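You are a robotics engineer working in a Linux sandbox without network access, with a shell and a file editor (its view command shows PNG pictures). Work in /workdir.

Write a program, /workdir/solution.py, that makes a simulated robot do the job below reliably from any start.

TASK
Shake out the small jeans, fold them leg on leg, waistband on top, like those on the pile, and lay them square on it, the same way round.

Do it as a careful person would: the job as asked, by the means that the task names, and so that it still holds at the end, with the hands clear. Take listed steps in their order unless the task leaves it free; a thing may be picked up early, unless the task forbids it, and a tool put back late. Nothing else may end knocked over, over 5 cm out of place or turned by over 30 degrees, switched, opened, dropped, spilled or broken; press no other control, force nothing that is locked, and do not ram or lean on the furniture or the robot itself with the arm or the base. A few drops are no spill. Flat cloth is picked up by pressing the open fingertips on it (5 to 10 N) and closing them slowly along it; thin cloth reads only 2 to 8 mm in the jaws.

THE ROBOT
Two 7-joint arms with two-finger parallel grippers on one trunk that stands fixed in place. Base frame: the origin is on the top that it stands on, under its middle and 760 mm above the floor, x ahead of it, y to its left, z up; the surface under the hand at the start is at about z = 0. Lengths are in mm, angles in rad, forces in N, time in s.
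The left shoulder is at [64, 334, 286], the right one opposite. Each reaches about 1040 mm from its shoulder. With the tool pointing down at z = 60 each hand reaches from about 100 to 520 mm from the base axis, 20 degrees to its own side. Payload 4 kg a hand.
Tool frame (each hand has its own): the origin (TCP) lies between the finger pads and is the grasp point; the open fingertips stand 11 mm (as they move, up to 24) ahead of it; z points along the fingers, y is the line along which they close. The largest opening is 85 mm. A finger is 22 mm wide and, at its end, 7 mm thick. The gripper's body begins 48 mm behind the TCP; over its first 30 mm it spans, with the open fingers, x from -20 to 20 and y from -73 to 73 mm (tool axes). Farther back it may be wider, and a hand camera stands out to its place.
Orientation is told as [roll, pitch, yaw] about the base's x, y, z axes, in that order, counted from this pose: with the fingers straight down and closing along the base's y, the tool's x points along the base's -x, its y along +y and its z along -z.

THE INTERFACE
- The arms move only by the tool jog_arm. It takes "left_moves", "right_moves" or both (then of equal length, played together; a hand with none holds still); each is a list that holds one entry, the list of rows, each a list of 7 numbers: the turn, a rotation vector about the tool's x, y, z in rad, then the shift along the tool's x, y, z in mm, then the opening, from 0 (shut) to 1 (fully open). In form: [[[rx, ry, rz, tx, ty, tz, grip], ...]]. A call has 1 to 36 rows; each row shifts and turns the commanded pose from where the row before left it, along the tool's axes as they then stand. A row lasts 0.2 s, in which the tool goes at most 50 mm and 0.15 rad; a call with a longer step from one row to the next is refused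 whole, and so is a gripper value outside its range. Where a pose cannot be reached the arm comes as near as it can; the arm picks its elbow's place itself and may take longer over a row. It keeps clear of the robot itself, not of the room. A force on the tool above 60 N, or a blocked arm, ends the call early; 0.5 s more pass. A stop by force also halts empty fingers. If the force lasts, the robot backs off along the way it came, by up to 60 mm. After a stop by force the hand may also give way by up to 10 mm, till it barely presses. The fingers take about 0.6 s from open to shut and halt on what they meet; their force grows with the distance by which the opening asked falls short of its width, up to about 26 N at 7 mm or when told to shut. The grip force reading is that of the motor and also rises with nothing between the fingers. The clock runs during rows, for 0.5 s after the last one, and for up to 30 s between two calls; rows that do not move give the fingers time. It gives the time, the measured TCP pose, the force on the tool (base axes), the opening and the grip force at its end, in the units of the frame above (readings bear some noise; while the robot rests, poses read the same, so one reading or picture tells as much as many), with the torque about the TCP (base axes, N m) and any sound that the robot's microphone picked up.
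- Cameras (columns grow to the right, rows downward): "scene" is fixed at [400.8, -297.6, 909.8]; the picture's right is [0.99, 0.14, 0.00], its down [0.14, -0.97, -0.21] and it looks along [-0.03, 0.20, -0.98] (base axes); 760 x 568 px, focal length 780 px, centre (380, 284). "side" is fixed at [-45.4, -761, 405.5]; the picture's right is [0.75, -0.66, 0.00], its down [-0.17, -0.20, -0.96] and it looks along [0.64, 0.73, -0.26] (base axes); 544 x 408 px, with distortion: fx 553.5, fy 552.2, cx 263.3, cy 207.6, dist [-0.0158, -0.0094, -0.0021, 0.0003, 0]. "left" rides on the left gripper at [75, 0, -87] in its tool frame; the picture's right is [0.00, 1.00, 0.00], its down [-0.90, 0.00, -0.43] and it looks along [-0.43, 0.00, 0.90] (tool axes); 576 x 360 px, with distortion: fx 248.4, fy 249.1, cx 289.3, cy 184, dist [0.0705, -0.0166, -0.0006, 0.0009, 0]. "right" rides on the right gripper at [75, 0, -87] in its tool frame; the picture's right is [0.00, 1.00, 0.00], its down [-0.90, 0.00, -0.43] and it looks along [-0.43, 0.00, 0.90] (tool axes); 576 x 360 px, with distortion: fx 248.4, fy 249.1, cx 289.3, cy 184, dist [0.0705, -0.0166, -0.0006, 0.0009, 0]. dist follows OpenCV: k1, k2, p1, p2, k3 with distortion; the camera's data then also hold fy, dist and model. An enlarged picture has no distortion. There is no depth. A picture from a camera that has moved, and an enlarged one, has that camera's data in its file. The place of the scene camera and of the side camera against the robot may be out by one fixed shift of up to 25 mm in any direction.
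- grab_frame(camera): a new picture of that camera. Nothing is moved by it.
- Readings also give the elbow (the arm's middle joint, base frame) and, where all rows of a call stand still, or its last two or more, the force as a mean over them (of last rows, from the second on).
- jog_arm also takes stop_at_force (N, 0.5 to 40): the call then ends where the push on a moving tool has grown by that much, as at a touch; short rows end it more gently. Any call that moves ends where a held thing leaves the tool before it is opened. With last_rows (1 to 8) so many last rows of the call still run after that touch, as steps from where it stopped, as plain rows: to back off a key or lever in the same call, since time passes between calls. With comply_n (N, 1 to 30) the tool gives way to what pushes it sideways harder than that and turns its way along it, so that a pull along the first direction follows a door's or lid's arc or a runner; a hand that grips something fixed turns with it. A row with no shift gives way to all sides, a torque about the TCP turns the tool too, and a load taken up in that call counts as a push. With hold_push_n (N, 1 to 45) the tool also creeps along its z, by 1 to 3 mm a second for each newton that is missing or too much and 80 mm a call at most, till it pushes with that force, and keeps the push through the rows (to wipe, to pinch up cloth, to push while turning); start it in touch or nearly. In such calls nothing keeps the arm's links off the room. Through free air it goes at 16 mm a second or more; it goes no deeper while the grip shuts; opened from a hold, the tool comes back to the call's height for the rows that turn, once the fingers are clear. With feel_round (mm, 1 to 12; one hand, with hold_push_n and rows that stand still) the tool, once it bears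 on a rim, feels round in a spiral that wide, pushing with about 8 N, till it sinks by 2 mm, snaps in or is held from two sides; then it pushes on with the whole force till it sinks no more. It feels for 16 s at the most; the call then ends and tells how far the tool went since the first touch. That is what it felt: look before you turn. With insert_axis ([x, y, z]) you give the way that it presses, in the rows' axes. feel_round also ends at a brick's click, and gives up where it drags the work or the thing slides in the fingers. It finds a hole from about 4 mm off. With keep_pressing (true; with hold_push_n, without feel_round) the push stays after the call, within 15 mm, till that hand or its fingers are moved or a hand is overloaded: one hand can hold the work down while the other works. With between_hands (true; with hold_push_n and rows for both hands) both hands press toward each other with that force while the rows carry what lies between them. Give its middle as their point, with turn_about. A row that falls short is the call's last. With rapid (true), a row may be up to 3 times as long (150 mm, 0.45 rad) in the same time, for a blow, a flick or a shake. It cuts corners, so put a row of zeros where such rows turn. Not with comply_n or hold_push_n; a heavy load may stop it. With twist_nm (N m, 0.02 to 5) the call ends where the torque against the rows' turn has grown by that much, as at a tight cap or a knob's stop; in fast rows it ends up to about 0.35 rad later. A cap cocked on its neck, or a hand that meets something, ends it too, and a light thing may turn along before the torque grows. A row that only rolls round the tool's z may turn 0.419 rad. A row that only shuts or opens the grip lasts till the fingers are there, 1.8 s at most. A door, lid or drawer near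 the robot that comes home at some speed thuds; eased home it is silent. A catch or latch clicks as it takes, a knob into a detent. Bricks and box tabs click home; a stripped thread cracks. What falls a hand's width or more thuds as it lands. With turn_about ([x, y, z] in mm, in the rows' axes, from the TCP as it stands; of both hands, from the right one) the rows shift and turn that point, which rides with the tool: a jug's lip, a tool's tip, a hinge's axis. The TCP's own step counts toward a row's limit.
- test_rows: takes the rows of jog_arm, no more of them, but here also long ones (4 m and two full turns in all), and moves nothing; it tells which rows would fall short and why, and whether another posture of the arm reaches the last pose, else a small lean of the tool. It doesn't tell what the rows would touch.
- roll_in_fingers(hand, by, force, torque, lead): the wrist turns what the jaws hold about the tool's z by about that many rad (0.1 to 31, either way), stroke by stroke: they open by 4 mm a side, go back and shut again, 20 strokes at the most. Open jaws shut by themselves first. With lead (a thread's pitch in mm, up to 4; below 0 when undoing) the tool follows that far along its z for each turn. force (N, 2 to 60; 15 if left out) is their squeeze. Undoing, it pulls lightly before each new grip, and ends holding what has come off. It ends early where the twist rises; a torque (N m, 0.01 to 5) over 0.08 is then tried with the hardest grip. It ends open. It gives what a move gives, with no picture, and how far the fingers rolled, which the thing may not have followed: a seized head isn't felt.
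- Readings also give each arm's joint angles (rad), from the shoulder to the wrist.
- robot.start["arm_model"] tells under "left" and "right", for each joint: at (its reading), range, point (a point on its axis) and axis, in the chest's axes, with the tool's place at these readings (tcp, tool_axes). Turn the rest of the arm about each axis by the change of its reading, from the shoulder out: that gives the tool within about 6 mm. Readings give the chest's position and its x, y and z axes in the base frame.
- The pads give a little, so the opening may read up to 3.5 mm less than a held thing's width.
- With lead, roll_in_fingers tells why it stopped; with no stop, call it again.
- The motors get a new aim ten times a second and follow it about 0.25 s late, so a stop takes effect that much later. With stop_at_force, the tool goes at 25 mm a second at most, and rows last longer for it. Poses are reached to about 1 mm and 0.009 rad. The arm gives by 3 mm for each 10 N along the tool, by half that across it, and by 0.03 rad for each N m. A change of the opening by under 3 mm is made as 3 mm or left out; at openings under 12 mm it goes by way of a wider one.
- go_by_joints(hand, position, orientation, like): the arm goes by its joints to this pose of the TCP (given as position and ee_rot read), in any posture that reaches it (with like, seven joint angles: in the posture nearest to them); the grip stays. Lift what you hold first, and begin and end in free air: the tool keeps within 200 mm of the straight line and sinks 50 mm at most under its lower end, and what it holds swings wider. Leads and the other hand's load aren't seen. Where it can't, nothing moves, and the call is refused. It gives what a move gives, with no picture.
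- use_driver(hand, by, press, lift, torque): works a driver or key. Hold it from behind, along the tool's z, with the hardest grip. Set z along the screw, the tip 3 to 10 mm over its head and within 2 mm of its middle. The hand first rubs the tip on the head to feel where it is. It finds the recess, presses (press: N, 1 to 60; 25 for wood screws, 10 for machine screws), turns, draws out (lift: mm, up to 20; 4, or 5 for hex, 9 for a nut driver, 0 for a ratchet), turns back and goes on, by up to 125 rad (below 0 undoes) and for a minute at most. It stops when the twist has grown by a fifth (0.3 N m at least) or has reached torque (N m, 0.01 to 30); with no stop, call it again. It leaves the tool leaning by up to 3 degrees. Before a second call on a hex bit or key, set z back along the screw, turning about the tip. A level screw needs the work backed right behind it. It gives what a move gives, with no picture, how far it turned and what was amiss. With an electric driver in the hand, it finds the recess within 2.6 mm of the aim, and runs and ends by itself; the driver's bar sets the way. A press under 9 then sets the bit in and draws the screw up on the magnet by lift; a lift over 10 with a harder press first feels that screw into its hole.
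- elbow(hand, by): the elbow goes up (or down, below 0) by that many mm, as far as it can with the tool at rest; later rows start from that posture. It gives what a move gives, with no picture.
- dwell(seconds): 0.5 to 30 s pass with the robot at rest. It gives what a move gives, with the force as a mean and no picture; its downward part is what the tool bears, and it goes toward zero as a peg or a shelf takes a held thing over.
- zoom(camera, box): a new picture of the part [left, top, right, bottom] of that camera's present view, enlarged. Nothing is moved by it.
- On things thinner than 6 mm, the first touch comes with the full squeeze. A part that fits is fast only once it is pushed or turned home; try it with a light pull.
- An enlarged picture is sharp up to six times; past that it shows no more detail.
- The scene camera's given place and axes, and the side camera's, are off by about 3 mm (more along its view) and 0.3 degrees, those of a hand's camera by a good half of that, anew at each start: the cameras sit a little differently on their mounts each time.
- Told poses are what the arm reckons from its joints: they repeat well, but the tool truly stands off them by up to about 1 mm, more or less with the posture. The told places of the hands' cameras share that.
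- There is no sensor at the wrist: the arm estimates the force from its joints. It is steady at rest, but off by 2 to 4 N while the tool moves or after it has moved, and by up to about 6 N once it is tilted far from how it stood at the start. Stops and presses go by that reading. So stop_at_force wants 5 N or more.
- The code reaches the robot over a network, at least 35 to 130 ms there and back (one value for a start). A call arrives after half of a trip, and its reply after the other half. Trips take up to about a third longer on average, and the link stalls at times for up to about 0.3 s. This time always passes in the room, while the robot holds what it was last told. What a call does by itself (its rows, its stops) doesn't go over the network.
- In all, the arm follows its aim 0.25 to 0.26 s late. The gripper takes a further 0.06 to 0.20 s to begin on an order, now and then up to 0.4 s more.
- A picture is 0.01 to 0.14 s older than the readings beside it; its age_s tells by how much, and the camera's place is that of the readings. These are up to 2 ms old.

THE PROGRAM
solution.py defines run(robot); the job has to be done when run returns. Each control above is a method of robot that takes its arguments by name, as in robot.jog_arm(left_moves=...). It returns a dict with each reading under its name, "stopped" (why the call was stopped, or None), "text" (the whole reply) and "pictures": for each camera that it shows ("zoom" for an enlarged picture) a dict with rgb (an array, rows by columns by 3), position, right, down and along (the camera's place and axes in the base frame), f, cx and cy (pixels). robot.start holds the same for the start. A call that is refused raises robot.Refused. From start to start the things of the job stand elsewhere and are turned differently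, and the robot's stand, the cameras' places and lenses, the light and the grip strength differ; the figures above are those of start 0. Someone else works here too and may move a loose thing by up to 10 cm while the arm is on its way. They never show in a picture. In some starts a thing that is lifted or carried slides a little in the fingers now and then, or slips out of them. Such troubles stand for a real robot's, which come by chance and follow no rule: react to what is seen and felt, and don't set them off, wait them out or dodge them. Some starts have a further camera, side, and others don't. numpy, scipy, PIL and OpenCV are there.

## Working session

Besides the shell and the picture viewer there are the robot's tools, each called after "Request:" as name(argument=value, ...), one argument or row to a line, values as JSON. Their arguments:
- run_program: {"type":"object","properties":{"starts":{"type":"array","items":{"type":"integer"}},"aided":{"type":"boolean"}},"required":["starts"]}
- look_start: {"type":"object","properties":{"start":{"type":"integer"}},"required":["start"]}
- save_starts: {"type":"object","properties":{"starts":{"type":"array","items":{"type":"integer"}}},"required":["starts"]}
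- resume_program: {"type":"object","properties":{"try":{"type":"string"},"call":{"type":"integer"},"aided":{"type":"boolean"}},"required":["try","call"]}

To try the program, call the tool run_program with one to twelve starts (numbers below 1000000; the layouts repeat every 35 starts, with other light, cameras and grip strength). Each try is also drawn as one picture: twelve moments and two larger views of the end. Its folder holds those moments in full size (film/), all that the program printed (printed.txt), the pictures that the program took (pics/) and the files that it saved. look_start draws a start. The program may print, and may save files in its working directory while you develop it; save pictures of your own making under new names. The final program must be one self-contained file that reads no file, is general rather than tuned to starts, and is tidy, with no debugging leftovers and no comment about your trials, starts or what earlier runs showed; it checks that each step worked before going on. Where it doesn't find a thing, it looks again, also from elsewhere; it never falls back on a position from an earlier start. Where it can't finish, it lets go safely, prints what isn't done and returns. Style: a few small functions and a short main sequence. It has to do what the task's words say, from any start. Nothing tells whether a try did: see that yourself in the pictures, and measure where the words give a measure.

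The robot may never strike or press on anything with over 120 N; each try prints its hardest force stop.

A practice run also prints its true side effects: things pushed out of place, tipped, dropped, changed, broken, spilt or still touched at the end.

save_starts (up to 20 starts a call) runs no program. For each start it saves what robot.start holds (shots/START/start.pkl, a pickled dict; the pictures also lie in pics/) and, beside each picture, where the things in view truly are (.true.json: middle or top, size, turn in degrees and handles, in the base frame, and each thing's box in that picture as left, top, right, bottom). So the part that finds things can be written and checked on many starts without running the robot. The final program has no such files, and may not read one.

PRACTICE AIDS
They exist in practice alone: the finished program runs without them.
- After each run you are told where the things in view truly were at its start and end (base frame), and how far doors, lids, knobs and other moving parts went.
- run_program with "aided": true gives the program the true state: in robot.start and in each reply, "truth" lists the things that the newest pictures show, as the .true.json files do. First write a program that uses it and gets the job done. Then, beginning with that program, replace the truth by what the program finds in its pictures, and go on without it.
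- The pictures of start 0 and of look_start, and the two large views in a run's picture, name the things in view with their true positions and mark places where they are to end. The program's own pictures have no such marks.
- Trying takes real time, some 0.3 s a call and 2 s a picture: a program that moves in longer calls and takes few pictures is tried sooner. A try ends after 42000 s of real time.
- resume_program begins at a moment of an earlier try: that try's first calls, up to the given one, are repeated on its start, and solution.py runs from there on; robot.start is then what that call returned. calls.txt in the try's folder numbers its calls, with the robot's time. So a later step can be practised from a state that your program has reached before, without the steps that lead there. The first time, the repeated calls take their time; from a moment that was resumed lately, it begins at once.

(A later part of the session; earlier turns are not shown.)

```bash
cd /workdir; cat tools/ov.py tools/tagged.py tools/sheet.py tools/lib.py tools/mock.py tools/dry1.py; cat runs/009_start0/log.txt | cut -c1-330
```

```text
import sys; sys.path.insert(0,'/workdir/tools')
from tagged import *
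PC={3:(275,414),10:(275,414),13:(325,414),2:(425,464),5:(375,364),8:(325,464),20:(325,364),21:(275,314),0:(325,164),7:(425,164),23:(225,164),25:(475,214)}
tag=sys.argv[1]; ims=[];labs=[]
for r in runs(9):
    px,py=PC[int(r.split('start')[1])]
    im=both(r,tag,(110,700,py-920,py-20),2)
    if im is not None: ims.append(im); labs.append(name(r))
sheet(ims,sys.argv[2],3,450,labs)
import sys,re,glob; sys.path.insert(0,'/workdir/tools')
from lib import *; from sheet import sheet
def tagged(run,cam,tag,k=0):
    L=[l for l in open(run+'/log.txt') if re.match(rf'#\d+ pic {cam} {tag}$',l.strip())]
    if len(L)<=k or not L: return None
    n=int(L[k].split()[0][1:]); c=glob.glob(f'{run}/pics/{n:03d}_{cam}.png')+glob.glob(f'{run}/pics/{n+2:03d}_{cam}.png')
    allc=[l for l in open(run+'/log.txt') if re.match(rf'#\d+ pic {cam} ',l)]
    fs=[f for f in sorted(glob.glob(f'{run}/pics/*_{cam}.png')) if not f.endswith(f'000_{cam}.png')]
    return fs[allc.index(L[k])]
def runs(n): return sorted(glob.glob(f'/workdir/runs/{n:03d}_start*'),key=lambda r:int(r.split('start')[-1]))
def name(r): return r.split('start')[-1]+' '+open(r+'/log.txt').readline().strip()[8:11]
def both(r,tag,box,res=1.6,z=5,k=0):
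    a,b=tagged(r,'left',tag,k),tagged(r,'right',tag,k)
    if not a: return None
    A,B=load(a),load(b); oa,ob=ortho(A,*box,res,z),ortho(B,*box,res,z)
    m=int((box[3]-(A['position'][1]+B['position'][1])/2)/res); oa[:,m:]=ob[:,m:]
    return oa[...,::-1].copy()
import cv2,numpy as np,sys,os
def sheet(files,out,cols=4,w=480,labels=None):
    ims=[]
    for i,f in enumerate(files):
        im=cv2.imread(f) if isinstance(f,str) else f
        if im is None: im=np.zeros((300,400,3),np.uint8)
        h=int(im.shape[0]*w/im.shape[1]); im=cv2.resize(im,(w,h),interpolation=cv2.INTER_AREA)
        lab=labels[i] if labels else (f if isinstance(f,str) else '')
        cv2.putText(im,str(lab)[-40:],(4,16),0,0.5,(0,255,255),1,cv2.LINE_AA)
        ims.append(im)
    H=max(i.shape[0] for i in ims)
    ims=[cv2.copyMakeBorder(i,0,H-i.shape[0],0,0,0) for i in ims]
    while len(ims)%cols: ims.append(np.zeros_like(ims[0]))
    cv2.imwrite(out,np.vstack([np.hstack(ims[i:i+cols]) for i in range(0,len(ims),cols)]))
if __name__=='__main__':
    sheet(sys.argv[4:],sys.argv[1],int(sys.argv[2]),int(sys.argv[3]))
import numpy as np, cv2, json, pickle
from scipy.spatial.transform import Rotation as Rot
R0=np.diag([-1.,1,-1])
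def project(c,P):
    P=np.asarray(P,float); d=P-np.asarray(c['position'])
    x,y,z=d@np.asarray(c['right']),d@np.asarray(c['down']),d@np.asarray(c['along'])
    ok=z>1; z=np.where(ok,z,1); x,y=x/z,y/z
    if c.get('dist') is not None:
        k1,k2,p1,p2,k3=c['dist']; r=x*x+y*y; ok&=r<2.6
        s=1+k1*r+k2*r*r+k3*r**3
        x,y=x*s+2*p1*x*y+p2*(r+2*x*x),y*s+p1*(r+2*y*y)+2*p2*x*y
    u=np.stack([c['f']*x+c['cx'],c.get('fy',c['f'])*y+c['cy']],-1)
    u[~ok]=-1e4
    return u
def ray(c,uv):
    uv=np.asarray(uv,float).reshape(-1,1,2)
    K=np.array([[c['f'],0,c['cx']],[0,c.get('fy',c['f']),c['cy']],[0,0,1]])
    n=cv2.undistortPoints(uv,K,np.asarray(c.get('dist',np.zeros(5)),float))[:,0]
    return n[:,:1]*np.asarray(c['right'])+n[:,1:]*np.asarray(c['down'])+np.asarray(c['along'])
def onplane(c,uv,z=0):
    d=ray(c,uv); p=np.asarray(c['position']); return p+d*((z-p[2])/d[:,2:])
def ortho(c,x0=-100,x1=900,y0=-900,y1=900,res=2,z=0):
    # picture: up = +x, left = +y
    xs=np.arange(x1,x0,-res); ys=np.arange(y1,y0,-res)
    X,Y=np.meshgrid(xs,ys,indexing='ij'); u=project(c,np.stack([X,Y,np.full(X.shape,z)],-1)).astype(np.float32)
    return cv2.remap(c['rgb'],u[...,0],u[...,1],cv2.INTER_LINEAR)
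def load(path):
    c=json.load(open(path[:-4]+'.json')); c['rgb']=cv2.imread(path)[...,::-1].copy(); return c
def start(s): return pickle.load(open(f'/workdir/shots/{s}/start.pkl','rb'))
import sys,copy,numpy as np,json
sys.path.insert(0,'/workdir/tools')
from lib import *; from kin import Arm
class Mock:
    class Refused(Exception): pass
    def __init__(s,n):
        s.start=start(n); s.r=dict(s.start); s.arm={h:Arm(s.start,h) for h in('left','right')}
        s.q={h:np.array(s.start[h+'_joint angles']) for h in s.arm}; s.t=0; s.trace=[]; s.bad=[]; s.gapmin=1e9
        th={}
        for c in s.start['pictures']:
            for t in json.load(open(f'/workdir/shots/{n}/pics/000_{c}.true.json'))['things']: th[tuple(t['centre'])]=t
        s.start['truth']=list(th.values())
    def jog_arm(s,left_moves=None,right_moves=None,rapid=False,**kw):
        r=dict(s.r); k=3 if rapid else 1
        for h,m in(('left',left_moves),('right',right_moves)):
            if not m: continue
            assert len(m[0])<=36
            p=np.array(r[h+'_position']); R=Rot.from_euler('xyz',r[h+'_ee_rot']).as_matrix()@R0; n=len(m[0])
            for i,row in enumerate(m[0]):
                assert np.linalg.norm(row[3:6])<=50*k+1e-6 and np.linalg.norm(row[:3])<=.15*k+1e-6 and 0<=row[6]<=1,row
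                p=p+R@row[3:6]; R=R@Rot.from_rotvec(row[:3]).as_matrix()
                q=s.q[h].copy(); q[2]*=.8
                s.q[h],e=s.arm[h].ik(p,R,q)
                if e>.01: s.bad.append((round(s.t,1),h,i,round(float(e*300)),np.round(s.q[h],1).tolist()))
            r[h+'_position']=p.round(1).tolist(); r[h+'_ee_rot']=Rot.from_matrix(R@R0).as_euler('xyz').tolist()
            r[h+'_elbow']=s.arm[h].fk(s.q[h])[2][3].tolist(); r[h+'_joint angles']=s.q[h].tolist(); r[h+'_grip_width']=round(max(4,row[6]*85),1)
        s.t+=.2*n+.55; r['time_s']=s.t; s.r=r; return r
    def go_by_joints(s,hand,position,orientation,like):
        r=dict(s.r); s.q[hand],e=s.arm[hand].ik(np.array(position),Rot.from_euler('xyz',orientation).as_matrix()@R0,like); assert e<.01
        r[hand+'_elbow']=s.arm[hand].fk(s.q[hand])[2][3].tolist(); r[hand+'_position']=position; r[hand+'_ee_rot']=orientation; r[hand+'_joint angles']=s.q[hand].tolist(); s.t+=3; r['time_s']=s.t; s.r=r; return r
    def grab_frame(s,camera):
        return {'pictures':{camera:s.start['pictures'][camera]},'truth':[]}
    def dwell(s,seconds): s.t+=seconds; return s.r
    def elbow(s,hand,by): return s.r
import sys; sys.path.insert(0,'/workdir/tools')
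import dev; dev.LOG='print'
from steps import *; from mock import Mock
import time
m=Mock(int(sys.argv[1])); a=Dev(m); a.pic=lambda *k,**kw:None
def note(tag):
    if a.strain>10 or 'elbow' in tag or len(sys.argv)>2: Dev.note(a,tag)
    a.strain=0
a.note=note
C=np.array(a.T['pile1']['centre'][:2]); px,py=C; t=a.T['jeans']; g=Grip(50,35,7,0,45)
t0=time.time(); print('====',sys.argv[1],C)
a.swing('left',look_pose('left',C+[120,-30])); a.swing('right',look_pose('right',t['centre'][:2]))
pinch(a,{'right':(V(*t['own_corners'][0][:2]),V(0,1),0,(-1,))},g)
y=min(60,py-190); trail(a,'right',400,y)
pinch(a,{'left':(V(500,y-20),V(0,-1),0,(1,))},g)
xc=min(px+115,400)
lay(a,min(px+85,370),135,py-105,max(py-770,-480),735,'hems',{'left':-1.9,'right':0.})
look(a,'open',left=(xc+40,py-270),right=(xc+40,py-620))
n=unit(1.85); pinch(a,{'left':(V(xc+150,py-220),-n,0,(1,)),'right':(V(xc-20,py-170),-n,0,(1,))},g)
y1=max(py-830,-515); y0=max(y1+715,min(py-20,380))
lay(a,xc,92,y0,y1,745,'waist',shakes=3)
look(a,'flat',left=(xc+40,y1+560),right=(xc+40,y1+150))
if y1>py-810:
    slide(a,V(xc,y1-35),py-860-y1+35,g,0); look(a,'slid',left=(xc+40,py-270),right=(xc+40,py-680))
fold(a,{'left':(V(xc-199,py-190),V(xc+199,py-190)),'right':(V(xc-130,py-840),V(xc+130,py-840))},Grip(44,12,7,1,12),.5)
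look(a,'strip',left=(xc+100,py-270),right=(xc+100,py-680))
deposit(a,V(xc+70,py-865),V(xc+134,py-165),V(0,-1),C,V(1,0),g,695,1)
a.move(480,True,'look',right=[look_pose('right',(350,-200))]); look(a,'end',330,left=C+[40,0])
print(m.bad[:6],m.t,time.time()-t0)
variant 9
#1 [7.8/27] swing s0 l:[346,184,400] w85.3 F[1,-2,-1] L[23,-12] q[0.4,-0.3,-0.0,1.9,-0.0,1.1,0.0] r:[429,-454,344] w85.3 F[0,0,0] L[0,0] q[0.5,0.3,1.1,1.6,-0.3,1.5,-2.5] 
#2 [16.0/56] swing s0 l:[346,184,400] w85.3 F[1,-2,-1] L[22,-11] q[0.4,-0.3,-0.0,1.9,-0.0,1.1,0.0] r:[407,-315,400] w85.3 F[2,-1,0] L[25,1] q[-0.0,-0.2,-0.0,1.9,-0.0,1.1,0.0] 
#3 pic left heap
#4 pic right heap
    T {'centre': [517,-310,27],'top_z': 106,'own_corners': [[517,-466,19],[577,-370,24],[595,-243,10],[518,-332,6]],'lies_open': 0.26,'neck': [516,-269,2]}
#5 [18.0/67] over s0 l:[346,184,400] w85.3 F[1,-1,-1] L[22,-12] q[0.4,-0.3,-0.0,1.9,-0.0,1.1,0.0] r:[530,-453,130] w60.5 F[0,0,-2] L[0,0] q[-0.2,0.6,0.1,1.6,-0.1,0.9,0.3] 
#6 [19.2/101] down s0 l:[346,184,400] w85.3 F[1,-2,-1] L[22,-12] q[0.4,-0.3,-0.0,1.9,-0.0,1.1,0.0] r:[529,-451,29] w60.5 F[3,-1,0] L[0,0] q[-0.2,0.8,0.1,1.7,-0.1,0.6,0.3] 
#7 [20.6/224] press s0 l:[346,184,400] w85.3 F[1,-2,-1] L[22,-11] q[0.4,-0.3,-0.0,1.9,-0.0,1.1,0.0] r:[530,-451,24] w60.9 F[0,0,6] L[1,0] q[-0.2,0.8,0.1,1.7,-0.1,0.6,0.3] 
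#8 [29.2/1048] close s0 l:[346,184,400] w85.3 F[1,-2,-1] L[22,-11] q[0.4,-0.3,-0.0,1.9,-0.0,1.1,0.0] r:[531,-450,28] w6.7 F[1,2,7] L[1,0] q[-0.2,0.8,0.1,1.7,-0.1,0.6,0.3] 
#9 [34.4/1463] lift s1 l:[325,330,400] w85.3 F[1,-2,0] L[23,-3] q[0.3,-0.4,0.2,1.9,0.1,1.2,-0.1] r:[405,-23,1055] w6.3 F[5,2,-7] L[80,71] q[-0.9,-0.1,-1.4,0.6,-0.4,0.7,0.2] 
#10 [35.7/1519] wait s1 l:[325,330,400] w85.3 F[1,-2,0] L[23,-3] q[0.3,-0.4,0.2,1.9,0.1,1.2,-0.1] r:[405,-23,1055] w6.3 F[5,2,-6] L[80,71] q[-0.9,-0.1,-1.4,0.6,-0.4,0.7,0.2] 
#11 [40.5/1730] tail s1 l:[368,67,400] w85.3 F[-1,0,-1] L[21,-9] q[0.5,-0.0,-0.3,1.7,0.2,1.1,-0.2] r:[400,-384,789] w6.3 F[2,0,-7] L[69,46] q[-0.5,-0.2,0.5,1.3,-1.4,1.7,0.6] 
#12 pic left tail
    T {'centre': [452,-327,332],'top_z': 817,'own_corners': [[409,-366,772],[454,-120,12],[450,-362,118],[385,-397,221]],'lies_open': 0.19,'neck': [407,-313,179]}
tail [428.5,-120.4] [-0.4,0.9] 104.6
#13 [42.6/1798] over s0 l:[441,-154,127] w50.4 F[0,-1,0] L[0,0] q[0.9,0.9,0.1,1.1,-0.1,1.2,-1.3] r:[400,-384,789] w6.3 F[3,0,-6] L[69,46] q[-0.5,-0.2,0.5,1.3,-1.4,1.7,0.6] 
#14 [44.5/1857] down s0 l:[444,-153,28] w50.4 F[0,-1,0] L[0,0] q[0.9,1.0,0.1,1.2,-0.1,1.0,-1.2] r:[400,-384,789] w6.3 F[3,0,-6] L[69,46] q[-0.5,-0.2,0.5,1.3,-1.4,1.7,0.6] 
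#15 [46.0/1903] press s0 l:[444,-154,24] w51.2 F[0,0,6] L[0,0] q[0.9,1.0,0.1,1.2,-0.1,1.0,-1.3] r:[400,-384,789] w6.3 F[3,0,-6] L[69,46] q[-0.5,-0.2,0.5,1.3,-1.4,1.7,0.6] 
#16 [53.8/2158] close s0 l:[445,-155,28] w7.6 F[0,-2,7] L[0,-1] q[0.9,1.0,0.1,1.2,-0.1,1.0,-1.3] r:[400,-384,789] w6.3 F[3,0,-6] L[69,46] q[-0.5,-0.2,0.5,1.3,-1.4,1.7,0.6] 
#17 [54.8/2207] test s0 l:[444,-154,71] w6.1 F[1,-2,-1] L[0,0] q[0.9,0.9,0.1,1.1,-0.1,1.1,-1.3] r:[400,-384,789] w6.3 F[3,0,-6] L[69,46] q[-0.5,-0.2,0.5,1.3,-1.4,1.7,0.6] 
#18 [59.9/2484] lift2 s8 l:[505,61,749] w4.4 F[-1,-2,-1] L[45,-30] q[0.3,0.1,-0.2,0.6,-0.0,1.4,1.3] r:[235,58,750] w6.1 F[1,0,-6] L[40,32] q[-0.9,-0.4,-0.9,0.6,-0.8,1.8,-0.7] 
#19 [63.1/2629] elbow right 41 s8 l:[505,61,749] w4.4 F[0,-2,-1] L[45,-30] q[0.3,0.1,-0.2,0.6,-0.0,1.4,1.3] r:[235,59,750] w6.1 F[1,-1,-4] L[40,32] q[-0.8,-0.2,-1.9,0.6,0.2,1.7,-1.0] 
#20 [65.0/2681] start s0 l:[505,60,736] w4.4 F[1,-1,-3] L[43,-28] q[0.4,0.2,-0.2,0.6,0.0,1.5,1.3] r:[235,60,734] w6.1 F[4,0,-4] L[35,32] q[-0.9,-0.2,-1.9,0.6,0.1,1.7,-1.0] 
#21 [66.6/2741] wait s0 l:[505,60,735] w4.4 F[1,-1,-3] L[43,-28] q[0.4,0.2,-0.2,0.6,0.0,1.5,1.3] r:[235,59,734] w6.1 F[4,0,-4] L[35,32] q[-0.9,-0.2,-1.9,0.6,0.1,1.7,-1.0] 
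#22 pic side hems hang
    T {'centre': [373,64,450],'top_z': 747,'own_corners': [[232,72,711],[529,14,727],[450,79,79],[223,63,145]],'lies_open': 0.11,'neck': [327,61,108]}
#23 [71.8/3059] lay s4 l:[502,-481,41] w4.4 F[0,-1,0] L[26,-38] q[1.1,1.4,-0.1,0.6,0.4,0.4,0.5] r:[234,-478,38] w6.1 F[1,0,3] L[-6,9] q[-1.5,1.6,-1.8,2.4,1.2,1.7,-0.8] 
#24 [73.5/3156] open s4 l:[502,-480,40] w45.6 F[1,-2,2] L[26,-38] q[1.1,1.4,-0.1,0.6,0.4,0.4,0.5] r:[234,-477,38] w44.7 F[1,-1,0] L[-6,9] q[-1.5,1.6,-1.8,2.4,1.2,1.7,-0.8] 
#25 [74.9/3211] off s1 l:[503,-500,138] w45.1 F[1,-1,-1] L[30,-42] q[1.1,1.2,-0.0,0.6,0.4,0.4,0.5] r:[233,-497,137] w44.7 F[0,-2,-3] L[-6,8] q[-1.6,1.4,-2.0,2.2,1.0,1.7,-0.7] 
#26 [79.0/3226] elbow right 316 s1 l:[503,-500,138] w45.1 F[1,-1,-1] L[30,-42] q[1.1,1.2,-0.0,0.6,0.4,0.4,0.5] r:[233,-497,137] w44.7 F[-1,0,-1] L[-6,8] q[-1.2,0.3,-0.5,2.2,0.1,0.8,0.6] 
#27 [82.1/3235] look s0 l:[369,-24,400] w84.8 F[0,1,2] L[16,-19] q[0.8,0.1,0.0,1.6,-0.0,1.1,0.0] r:[337,-422,399] w85.3 F[1,-1,-1] L[24,-8] q[-1.2,-0.4,-0.4,1.9,-0.4,1.2,0.5] 
#28 pic left open
#29 pic right open
    T {'centre': [365,-348,12],'top_z': 51,'own_corners': [[210,-479,21],[535,-533,26],[450,-43,9],[218,-135,21]],'lies_open': 0.58,'neck': [323,-89,2]}
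waist [-0.4,0.9] [440.0,-30.0] [214.0,-138.0] 250.5
#31 [85.5/3247] over s0 l:[424,-75,129] w50.0 F[0,-1,0] L[-11,-5] q[0.8,0.8,0.2,1.3,-0.3,1.2,-1.0] r:[268,-153,130] w50.4 F[0,-2,-2] L[-8,-3] q[-1.6,-0.8,-1.6,2.2,-0.8,1.2,0.8] 
#32 [88.3/3259] elbow right 114 s0 l:[424,-76,129] w50.0 F[0,-1,0] L[-11,-5] q[0.8,0.8,0.2,1.3,-0.3,1.2,-1.0] r:[268,-152,130] w50.4 F[1,1,-1] L[-8,-3] q[-2.2,-0.3,-2.7,2.2,-0.2,0.8,0.1] 
#33 [89.5/3274] down s0 l:[424,-76,29] w50.0 F[0,-1,0] L[-11,-5] q[0.8,0.9,0.2,1.4,-0.4,1.0,-0.9] r:[266,-154,28] w50.4 F[-1,0,0] L[-8,-4] q[-2.2,-0.6,-2.7,2.3,-0.5,0.5,0.4] 
#34 [91.0/3323] press s0 l:[423,-77,24] w50.4 F[1,1,6] L[-11,-5] q[0.8,0.9,0.2,1.4,-0.4,0.9,-0.9] r:[266,-154,25] w50.8 F[0,-1,7] L[-8,-3] q[-2.3,-0.6,-2.7,2.3,-0.5,0.5,0.4] 
#35 [99.4/3665] close s0 l:[422,-80,28] w6.7 F[0,-2,7] L[-11,-5] q[0.8,0.9,0.2,1.4,-0.4,1.0,-0.9] r:[267,-154,28] w6.1 F[0,0,7] L[-8,-4] q[-2.2,-0.6,-2.7,2.3,-0.5,0.5,0.4] 
#36 [102.8/3782] lift2 s1 l:[486,63,760] w6.1 F[-8,-1,-2] L[42,-34] q[0.6,0.1,0.2,0.6,-0.3,1.5,-0.5] r:[317,60,755] w4.4 F[9,0,-5] L[26,44] q[-1.8,-0.1,-2.5,0.6,-0.3,1.6,-0.9] 
#37 [106.3/3927] shake s1 l:[486,62,758] w6.1 F[-7,0,-2] L[42,-35] q[0.6,0.1,0.2,0.6,-0.3,1.5,-0.5] r:[317,60,755] w4.4 F[9,0,-4] L[26,44] q[-1.8,-0.1,-2.5,0.6,-0.3,1.6,-0.9] 
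#38 [107.7/3971] start s0 l:[486,199,746] w6.1 F[-11,-1,-1] L[40,-30] q[0.2,0.1,0.4,0.6,-0.6,1.7,-0.2] r:[314,198,746] w4.8 F[13,-2,-6] L[29,51] q[-1.7,-0.2,-2.5,0.6,-0.3,1.3,-1.0] 
#39 [109.3/4011] wait s0 l:[486,199,746] w6.1 F[-11,-1,0] L[40,-30] q[0.2,0.1,0.4,0.6,-0.6,1.7,-0.2] r:[314,199,745] w4.8 F[13,-1,-6] L[29,50] q[-1.7,-0.2,-2.5,0.6,-0.3,1.3,-1.0] 
#40 pic side waist hang
    T {'centre': [412,242,428],'top_z': 757,'own_corners': [[313,323,89],[514,259,71],[518,214,743],[301,254,714]],'lies_open': 0.13,'neck': [419,220,728]}
#41 [116.1/4198] lay s12 l:[494,-517,28] w4.4 F[-7,2,-1] L[10,-53] q[0.9,1.5,-0.3,0.4,-0.5,0.4,-0.5] r:[317,-508,38] w4.4 F[7,-1,1] L[0,5] q[-3.1,-1.0,-1.9,2.2,-1.2,1.1,1.9] 
#42 [118.3/4267] open s12 l:[495,-518,37] w44.7 F[0,-3,2] L[10,-54] q[0.9,1.5,-0.3,0.4,-0.5,0.4,-0.5] r:[319,-508,39] w44.3 F[0,0,-1] L[0,5] q[-3.1,-1.0,-1.9,2.2,-1.2,1.1,1.9] 
#43 [119.8/4302] off s2 l:[498,-537,134] w44.3 F[0,-3,0] L[12,-69] q[0.8,1.5,-0.8,0.6,-0.5,0.1,-0.0] r:[315,-527,136] w44.3 F[2,-2,-1] L[-1,5] q[-3.0,-0.8,-1.7,2.1,-0.9,1.2,1.7] 
#44 [121.0/4328] elbow right 107 s2 l:[500,-537,135] w44.3 F[0,-2,0] L[13,-69] q[0.8,1.5,-0.8,0.6,-0.5,0.1,-0.0] r:[315,-527,136] w44.3 F[2,-2,-2] L[-1,5] q[-3.0,-0.7,-1.9,2.1,-0.7,1.1,1.6]  !!right hand out of reach,approached as far as the arm can:row 1
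#45 [124.9/4339] look s0 l:[354,112,398] w85.3 F[1,-2,-1] L[20,-15] q[0.5,-0.2,-0.1,1.8,-0.1,1.1,0.1] r:[332,-355,399] w85.3 F[2,0,-3] L[24,-2] q[-1.7,-0.7,-0.5,1.9,-0.7,1.6,1.1] 
#46 pic left flat
#47 pic right flat
    T {'centre': [408,-237,10],'top_z': 66,'own_corners': [[276,108,62],[481,63,9],[528,-525,32],[294,-474,27]],'lies_open': 0.82,'neck': [412,-505,8]}
#48 [128.3/4350] elbow right 68 s0 l:[354,112,398] w85.3 F[1,-2,-1] L[20,-15] q[0.5,-0.2,-0.1,1.8,-0.1,1.1,0.1] r:[332,-355,399] w85.3 F[0,0,-2] L[24,-2] q[-0.5,-0.4,-0.2,2.0,-0.2,1.2,0.3] 
#49 [129.9/4355] over s0 l:[354,112,398] w85.3 F[1,-2,0] L[20,-15] q[0.5,-0.2,-0.1,1.8,-0.1,1.1,0.1] r:[394,-497,127] w50.4 F[0,0,-2] L[-3,0] q[-0.5,0.4,-0.1,2.0,0.1,0.8,0.4] 
#50 [131.2/4369] down s0 l:[354,112,398] w85.3 F[1,-2,0] L[20,-15] q[0.5,-0.2,-0.1,1.8,-0.1,1.1,0.1] r:[395,-497,28] w50.8 F[1,2,1] L[-3,0] q[-0.5,0.7,-0.1,2.0,0.1,0.5,0.3] 
#51 [133.1/4437] press s0 l:[354,112,398] w85.3 F[1,-2,0] L[20,-15] q[0.5,-0.2,-0.1,1.8,-0.1,1.1,0.1] r:[395,-498,26] w50.0 F[1,-1,5] L[-3,0] q[-0.5,0.7,-0.1,2.1,0.1,0.5,0.3] 
#52 [141.7/4679] close s0 l:[354,112,398] w85.3 F[1,-2,0] L[20,-15] q[0.5,-0.2,-0.1,1.8,-0.1,1.1,0.1] r:[396,-497,30] w6.7 F[1,2,7] L[-3,0] q[-0.5,0.6,-0.1,2.1,0.1,0.5,0.3] 
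#53 [144.3/4748] drag s0 l:[354,112,398] w85.3 F[1,-2,0] L[20,-15] q[0.5,-0.2,-0.1,1.8,-0.1,1.1,0.1] r:[395,-660,37] w2.1 F[0,1,0] L[-3,0] q[-0.8,0.8,-0.1,1.7,0.1,0.7,0.6] 
#54 [145.5/4778] open s0 l:[354,112,398] w85.3 F[1,-2,0] L[20,-15] q[0.5,-0.2,-0.1,1.8,-0.1,1.1,0.1] r:[395,-660,37] w45.6 F[0,0,0] L[-3,0] q[-0.8,0.8,-0.1,1.7,0.1,0.7,0.6] 
#55 [146.9/4809] off s0 l:[354,112,398] w85.3 F[1,-2,0] L[20,-15] q[0.5,-0.2,-0.1,1.8,-0.1,1.1,0.1] r:[396,-680,138] w45.6 F[2,1,-1] L[-3,0] q[-0.9,0.6,-0.1,1.6,0.1,1.0,0.7] 
#56 [149.2/4824] look s0 l:[368,-22,399] w85.3 F[-1,-2,-1] L[16,-19] q[0.6,0.1,-0.3,1.6,0.0,1.0,-0.0] r:[341,-468,400] w85.3 F[2,0,-1] L[23,-11] q[-0.8,-0.3,-0.2,1.9,-0.1,1.1,0.2] 
#57 pic left slid
#58 pic right slid
    T {'centre': [401,-319,7],'top_z': 38,'own_corners': [[290,40,8],[476,19,9],[522,-665,23],[280,-661,23]],'lies_open': 0.89,'neck': [406,-658,21]}
flat [0.0,-1.0] [274.0,-660.0] [524.0,-668.0] [250.1] far [-0.0,1.0] [494.0,36.0] [426.0,38.0] near [0.1,1.0] [386.0,34.0] [288.0,38.0]
Grip(width=44,inset=5,push=7,onesided=1,anchor=3)
#62 [152.3/4837] over s0 l:[294,13,129] w44.1 F[0,0,0] L[0,0] q[0.7,0.5,-0.4,1.9,0.3,0.8,0.4] r:[279,-635,128] w44.3 F[2,0,0] L[0,0] q[-0.9,0.4,0.0,2.0,-0.0,0.7,-0.6] 
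#63 [153.8/4849] down s0 l:[292,13,28] w44.1 F[0,0,0] L[0,0] q[0.7,0.7,-0.3,2.0,0.4,0.5,0.3] r:[279,-635,28] w44.3 F[2,0,0] L[0,0] q[-1.0,0.6,-0.0,2.1,0.0,0.4,-0.7] 
#64 [155.2/4887] press s0 l:[293,13,24] w44.3 F[0,-1,7] L[0,0] q[0.7,0.7,-0.3,2.0,0.4,0.5,0.3] r:[281,-635,24] w45.6 F[2,0,7] L[1,0] q[-1.0,0.6,-0.0,2.1,-0.0,0.4,-0.6] 
#65 [162.4/5089] close s0 l:[311,12,27] w6.7 F[-2,-1,8] L[0,0] q[0.7,0.7,-0.3,2.0,0.4,0.5,0.3] r:[298,-636,28] w8.8 F[-2,-1,6] L[0,0] q[-0.9,0.6,0.0,2.1,-0.0,0.4,-0.7] 
#66 [165.6/5156] fold s0 l:[491,11,41] w5.2 F[0,-1,2] L[-24,1] q[0.3,1.1,-0.4,1.0,0.2,1.4,0.9] r:[519,-642,42] w8.4 F[1,1,-2] L[-24,1] q[-0.4,1.1,0.2,0.9,0.0,1.5,-1.1] 
#67 pic left folded held
#68 pic right folded held
#69 pic scene folded held
    T {'centre': [466,-320,11],'top_z': 43,'own_corners': [[487,36,28],[487,15,5],[532,-664,16],[513,-664,39]],'lies_open': 0.5,'neck': [419,-673,5]}
#70 [167.2/5187] open s0 l:[491,11,41] w45.1 F[0,-1,2] L[-24,1] q[0.3,1.1,-0.4,1.0,0.2,1.4,0.9] r:[520,-642,41] w45.6 F[0,0,-2] L[-24,1] q[-0.4,1.1,0.2,0.9,0.0,1.5,-1.1] 
#71 [169.3/5206] off s0 l:[553,11,140] w45.1 F[-1,-1,1] L[-22,-1] q[0.4,1.1,-0.4,0.6,0.2,1.7,1.0] r:[583,-643,140] w45.6 F[0,1,-2] L[-17,-2] q[-0.4,1.1,0.2,0.6,0.0,1.7,-1.1] 
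#72 [172.4/5212] look s0 l:[423,-29,399] w85.3 F[1,0,0] L[18,-18] q[0.7,0.2,-0.1,1.5,0.0,1.1,-0.0] r:[400,-472,400] w85.3 F[1,0,-2] L[23,-10] q[-0.4,-0.2,-0.0,1.8,-0.0,1.1,-0.0] 
#73 pic left strip
#74 pic right strip
    T {'centre': [466,-321,10],'top_z': 41,'own_corners': [[494,34,24],[497,11,5],[535,-667,12],[515,-664,32]],'lies_open': 0.52,'neck': [420,-674,5]}
strip [462.8,-677.4] 141.1 [459.3,38.6] 134.2 716.1
#77 [175.3/5221] over s0 l:[458,-3,130] w64.0 F[0,0,-1] L[0,0] q[0.7,0.7,0.0,1.5,-0.0,1.0,-0.7] r:[462,-636,129] w64.5 F[0,0,-1] L[0,0] q[-0.6,0.6,0.1,1.6,-0.1,0.9,0.7] 
#78 [176.5/5230] down s0 l:[460,-3,28] w64.0 F[0,-1,1] L[0,0] q[0.7,0.8,0.0,1.6,-0.0,0.7,-0.7] r:[463,-635,28] w64.5 F[2,-1,1] L[0,0] q[-0.6,0.8,0.1,1.6,-0.1,0.7,0.7] 
#79 [177.9/5257] press s0 l:[461,-4,22] w64.9 F[-2,0,6] L[0,0] q[0.7,0.8,0.0,1.6,-0.0,0.7,-0.7] r:[463,-636,23] w65.1 F[2,0,7] L[0,0] q[-0.6,0.8,0.1,1.6,-0.1,0.7,0.7] 
#80 [182.5/5391] close s0 l:[461,-13,30] w12.8 F[-1,-10,9] L[0,-1] q[0.7,0.8,0.0,1.6,-0.0,0.7,-0.7] r:[464,-630,30] w12.4 F[0,6,7] L[0,0] q[-0.6,0.8,0.1,1.6,-0.1,0.7,0.7] 
#81 [185.2/5506] raise s0 l:[461,-186,335] w10.7 F[0,0,-1] L[6,-7] q[0.9,0.8,0.1,0.6,-0.0,1.6,-0.9] r:[462,-467,424] w11.1 F[2,0,-5] L[0,0] q[-0.3,0.3,0.1,1.2,-0.0,1.7,0.4] 
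#82 [189.5/5658] carry s0 l:[195,183,322] w10.5 F[0,-2,0] L[1,-2] q[1.0,-0.3,0.1,2.1,0.0,1.3,-2.4] r:[474,161,407] w10.7 F[-1,-2,-3] L[9,11] q[0.8,0.7,-0.4,0.6,0.3,1.6,0.6] 
#83 [191.9/5730] wait s0 l:[195,183,322] w10.5 F[0,-2,0] L[1,-2] q[1.0,-0.3,0.1,2.1,0.0,1.3,-2.4] r:[472,162,406] w10.7 F[0,-2,-2] L[9,11] q[0.8,0.7,-0.4,0.6,0.3,1.6,0.6] 
#84 pic left over pile
#85 pic right over pile
#86 pic scene over pile
#87 pic side over pile
    T {'centre': [348,182,226],'top_z': 414,'own_corners': [[170,201,310],[181,205,295],[503,231,383],[497,212,405]],'lies_open': 0.24,'neck': [501,140,360]}
#88 [194.2/5784] lower s0 l:[200,184,199] w10.5 F[-2,0,0] L[1,-2] q[0.9,-0.1,0.1,2.4,0.0,0.9,-2.4] r:[501,163,277] w10.7 F[1,0,0] L[9,11] q[0.7,0.7,-0.4,1.0,0.3,1.2,0.6] 
#89 pic side lowered
    T {'centre': [360,185,122],'top_z': 284,'own_corners': [[175,201,187],[186,205,173],[532,232,254],[526,213,275]],'lies_open': 0.27,'neck': [529,140,230]}
#90 [196.1/5831] hem in s0 l:[314,197,105] w10.5 F[-2,-1,1] L[1,-2] q[0.7,0.3,0.3,2.3,-0.2,0.5,-1.8] r:[501,163,277] w10.7 F[1,0,0] L[9,11] q[0.7,0.7,-0.4,1.0,0.3,1.2,0.6] 
#91 pic scene hem in
#92 pic side hem in
    T {'centre': [382,187,108],'top_z': 284,'own_corners': [[288,213,94],[299,218,79],[532,232,254],[526,213,276]],'lies_open': 0.25,'neck': [529,140,230]}
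#93 [197.6/5884] open s0 l:[314,198,105] w45.1 F[-2,-1,0] L[1,-2] q[0.7,0.3,0.3,2.3,-0.2,0.5,-1.8] r:[501,163,277] w10.7 F[1,0,0] L[9,11] q[0.7,0.7,-0.4,1.0,0.3,1.2,0.6] 
#94 [199.0/5923] off s0 l:[324,197,205] w45.1 F[0,0,-2] L[2,-2] q[0.8,0.1,0.4,2.2,-0.1,0.9,-1.9] r:[501,163,276] w10.7 F[1,0,0] L[9,11] q[0.7,0.7,-0.4,1.0,0.3,1.2,0.6] 
#95 [201.2/5979] away s0 l:[347,377,480] w85.3 F[0,0,0] L[10,0] q[1.4,-0.5,0.9,1.5,0.5,1.8,-0.6] r:[501,163,277] w10.7 F[1,0,0] L[9,11] q[0.7,0.7,-0.4,1.0,0.3,1.2,0.6] 
#96 pic left hem released
#97 pic side hem released
    T {'centre': [384,187,106],'top_z': 284,'own_corners': [[387,232,86],[318,221,95],[532,232,254],[526,213,275]],'lies_open': 0.25,'neck': [529,140,230]}
#98 [204.5/6073] waist over s0 l:[347,377,480] w85.3 F[0,-1,1] L[10,0] q[1.4,-0.5,0.9,1.5,0.5,1.8,-0.6] r:[249,138,117] w10.7 F[2,0,-1] L[10,12] q[1.1,0.6,-0.2,1.9,0.4,0.5,-0.1] 
#99 pic left waist held
#100 pic scene waist held
#101 pic side waist held
    T {'centre': [317,180,73],'top_z': 125,'own_corners': [[338,229,90],[308,221,86],[280,208,103],[274,186,118]],'lies_open': 0.22,'neck': [283,117,81]}
#102 [206.1/6123] open s0 l:[347,377,480] w85.3 F[0,-1,1] L[10,0] q[1.4,-0.5,0.9,1.5,0.5,1.8,-0.6] r:[248,138,117] w44.7 F[3,0,-1] L[10,12] q[1.1,0.6,-0.2,1.9,0.4,0.5,-0.1] 
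#103 [207.4/6155] off s0 l:[347,377,480] w85.3 F[0,-1,1] L[10,0] q[1.4,-0.5,0.9,1.5,0.5,1.8,-0.6] r:[238,138,217] w44.7 F[0,-1,-2] L[10,12] q[1.0,0.4,-0.3,1.7,0.3,0.8,0.1] 
#104 [209.2/6178] look s0 l:[347,376,480] w85.3 F[0,-1,1] L[10,0] q[1.4,-0.5,0.9,1.5,0.5,1.8,-0.6] r:[288,-228,401] w85.3 F[2,1,-2] L[18,8] q[0.6,-0.4,0.1,1.9,0.1,1.3,-0.1] 
#105 [211.5/6185] elbow left 40 s0 l:[348,376,479] w85.3 F[1,-2,0] L[10,0] q[0.7,-0.2,0.6,1.5,0.1,1.7,-0.2] r:[288,-228,401] w85.3 F[2,1,-3] L[18,8] q[0.6,-0.4,0.1,1.9,0.1,1.3,-0.1] 
#106 [213.2/6190] look s0 l:[288,206,330] w85.3 F[-1,0,1] L[20,-11] q[0.8,-0.4,0.2,2.2,0.1,1.0,-0.2] r:[288,-228,401] w85.3 F[2,1,-3] L[18,8] q[0.6,-0.4,0.1,1.9,0.1,1.3,-0.1] 
#107 pic left end
    T {'centre': [317,180,73],'top_z': 133,'own_corners': [[339,229,90],[309,221,86],[269,204,113],[249,183,131]],'lies_open': 0.22,'neck': [288,111,90]}
#108 pic right end
#109 pic scene end
#110 pic side end
    T {'centre': [317,180,73],'top_z': 133,'own_corners': [[339,229,90],[309,221,86],[269,204,113],[249,183,131]],'lies_open': 0.22,'neck': [288,111,90]}
```

```bash
cd /workdir; python3 tools/ov.py open viz/o_open.png; python3 tools/ov.py flat viz/o_flat.png; python3 tools/ov.py strip viz/o_strip.png; ls runs/009_start0 runs/009_start0/pics | head -80
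```

```text
runs/009_start0:
calls.txt
film
film.png
log.txt
pics
printed.txt
solution.py

runs/009_start0/pics:
000_left.json
000_left.png
000_right.json
000_right.png
000_scene.json
000_scene.png
000_side.json
000_side.png
005_left.json
005_left.png
006_right.json
006_right.png
017_left.json
017_left.png
031_side.json
031_side.png
039_left.json
039_left.png
040_right.json
040_right.png
041_zoom.json
041_zoom.png
055_side.json
055_side.png
063_left.json
063_left.png
064_right.json
064_right.png
076_left.json
076_left.png
078_right.json
078_right.png
079_zoom.json
079_zoom.png
080_zoom.json
080_zoom.png
081_zoom.json
081_zoom.png
088_left.json
088_left.png
089_right.json
089_right.png
090_scene.json
090_scene.png
094_left.json
094_left.png
095_right.json
095_right.png
096_zoom.json
096_zoom.png
097_zoom.json
097_zoom.png
107_left.json
107_left.png
108_right.json
108_right.png
109_scene.json
109_scene.png
110_side.json
110_side.png
112_side.json
112_side.png
114_scene.json
114_scene.png
115_side.json
115_side.png
119_left.json
119_left.png
120_side.json
120_side.png
```

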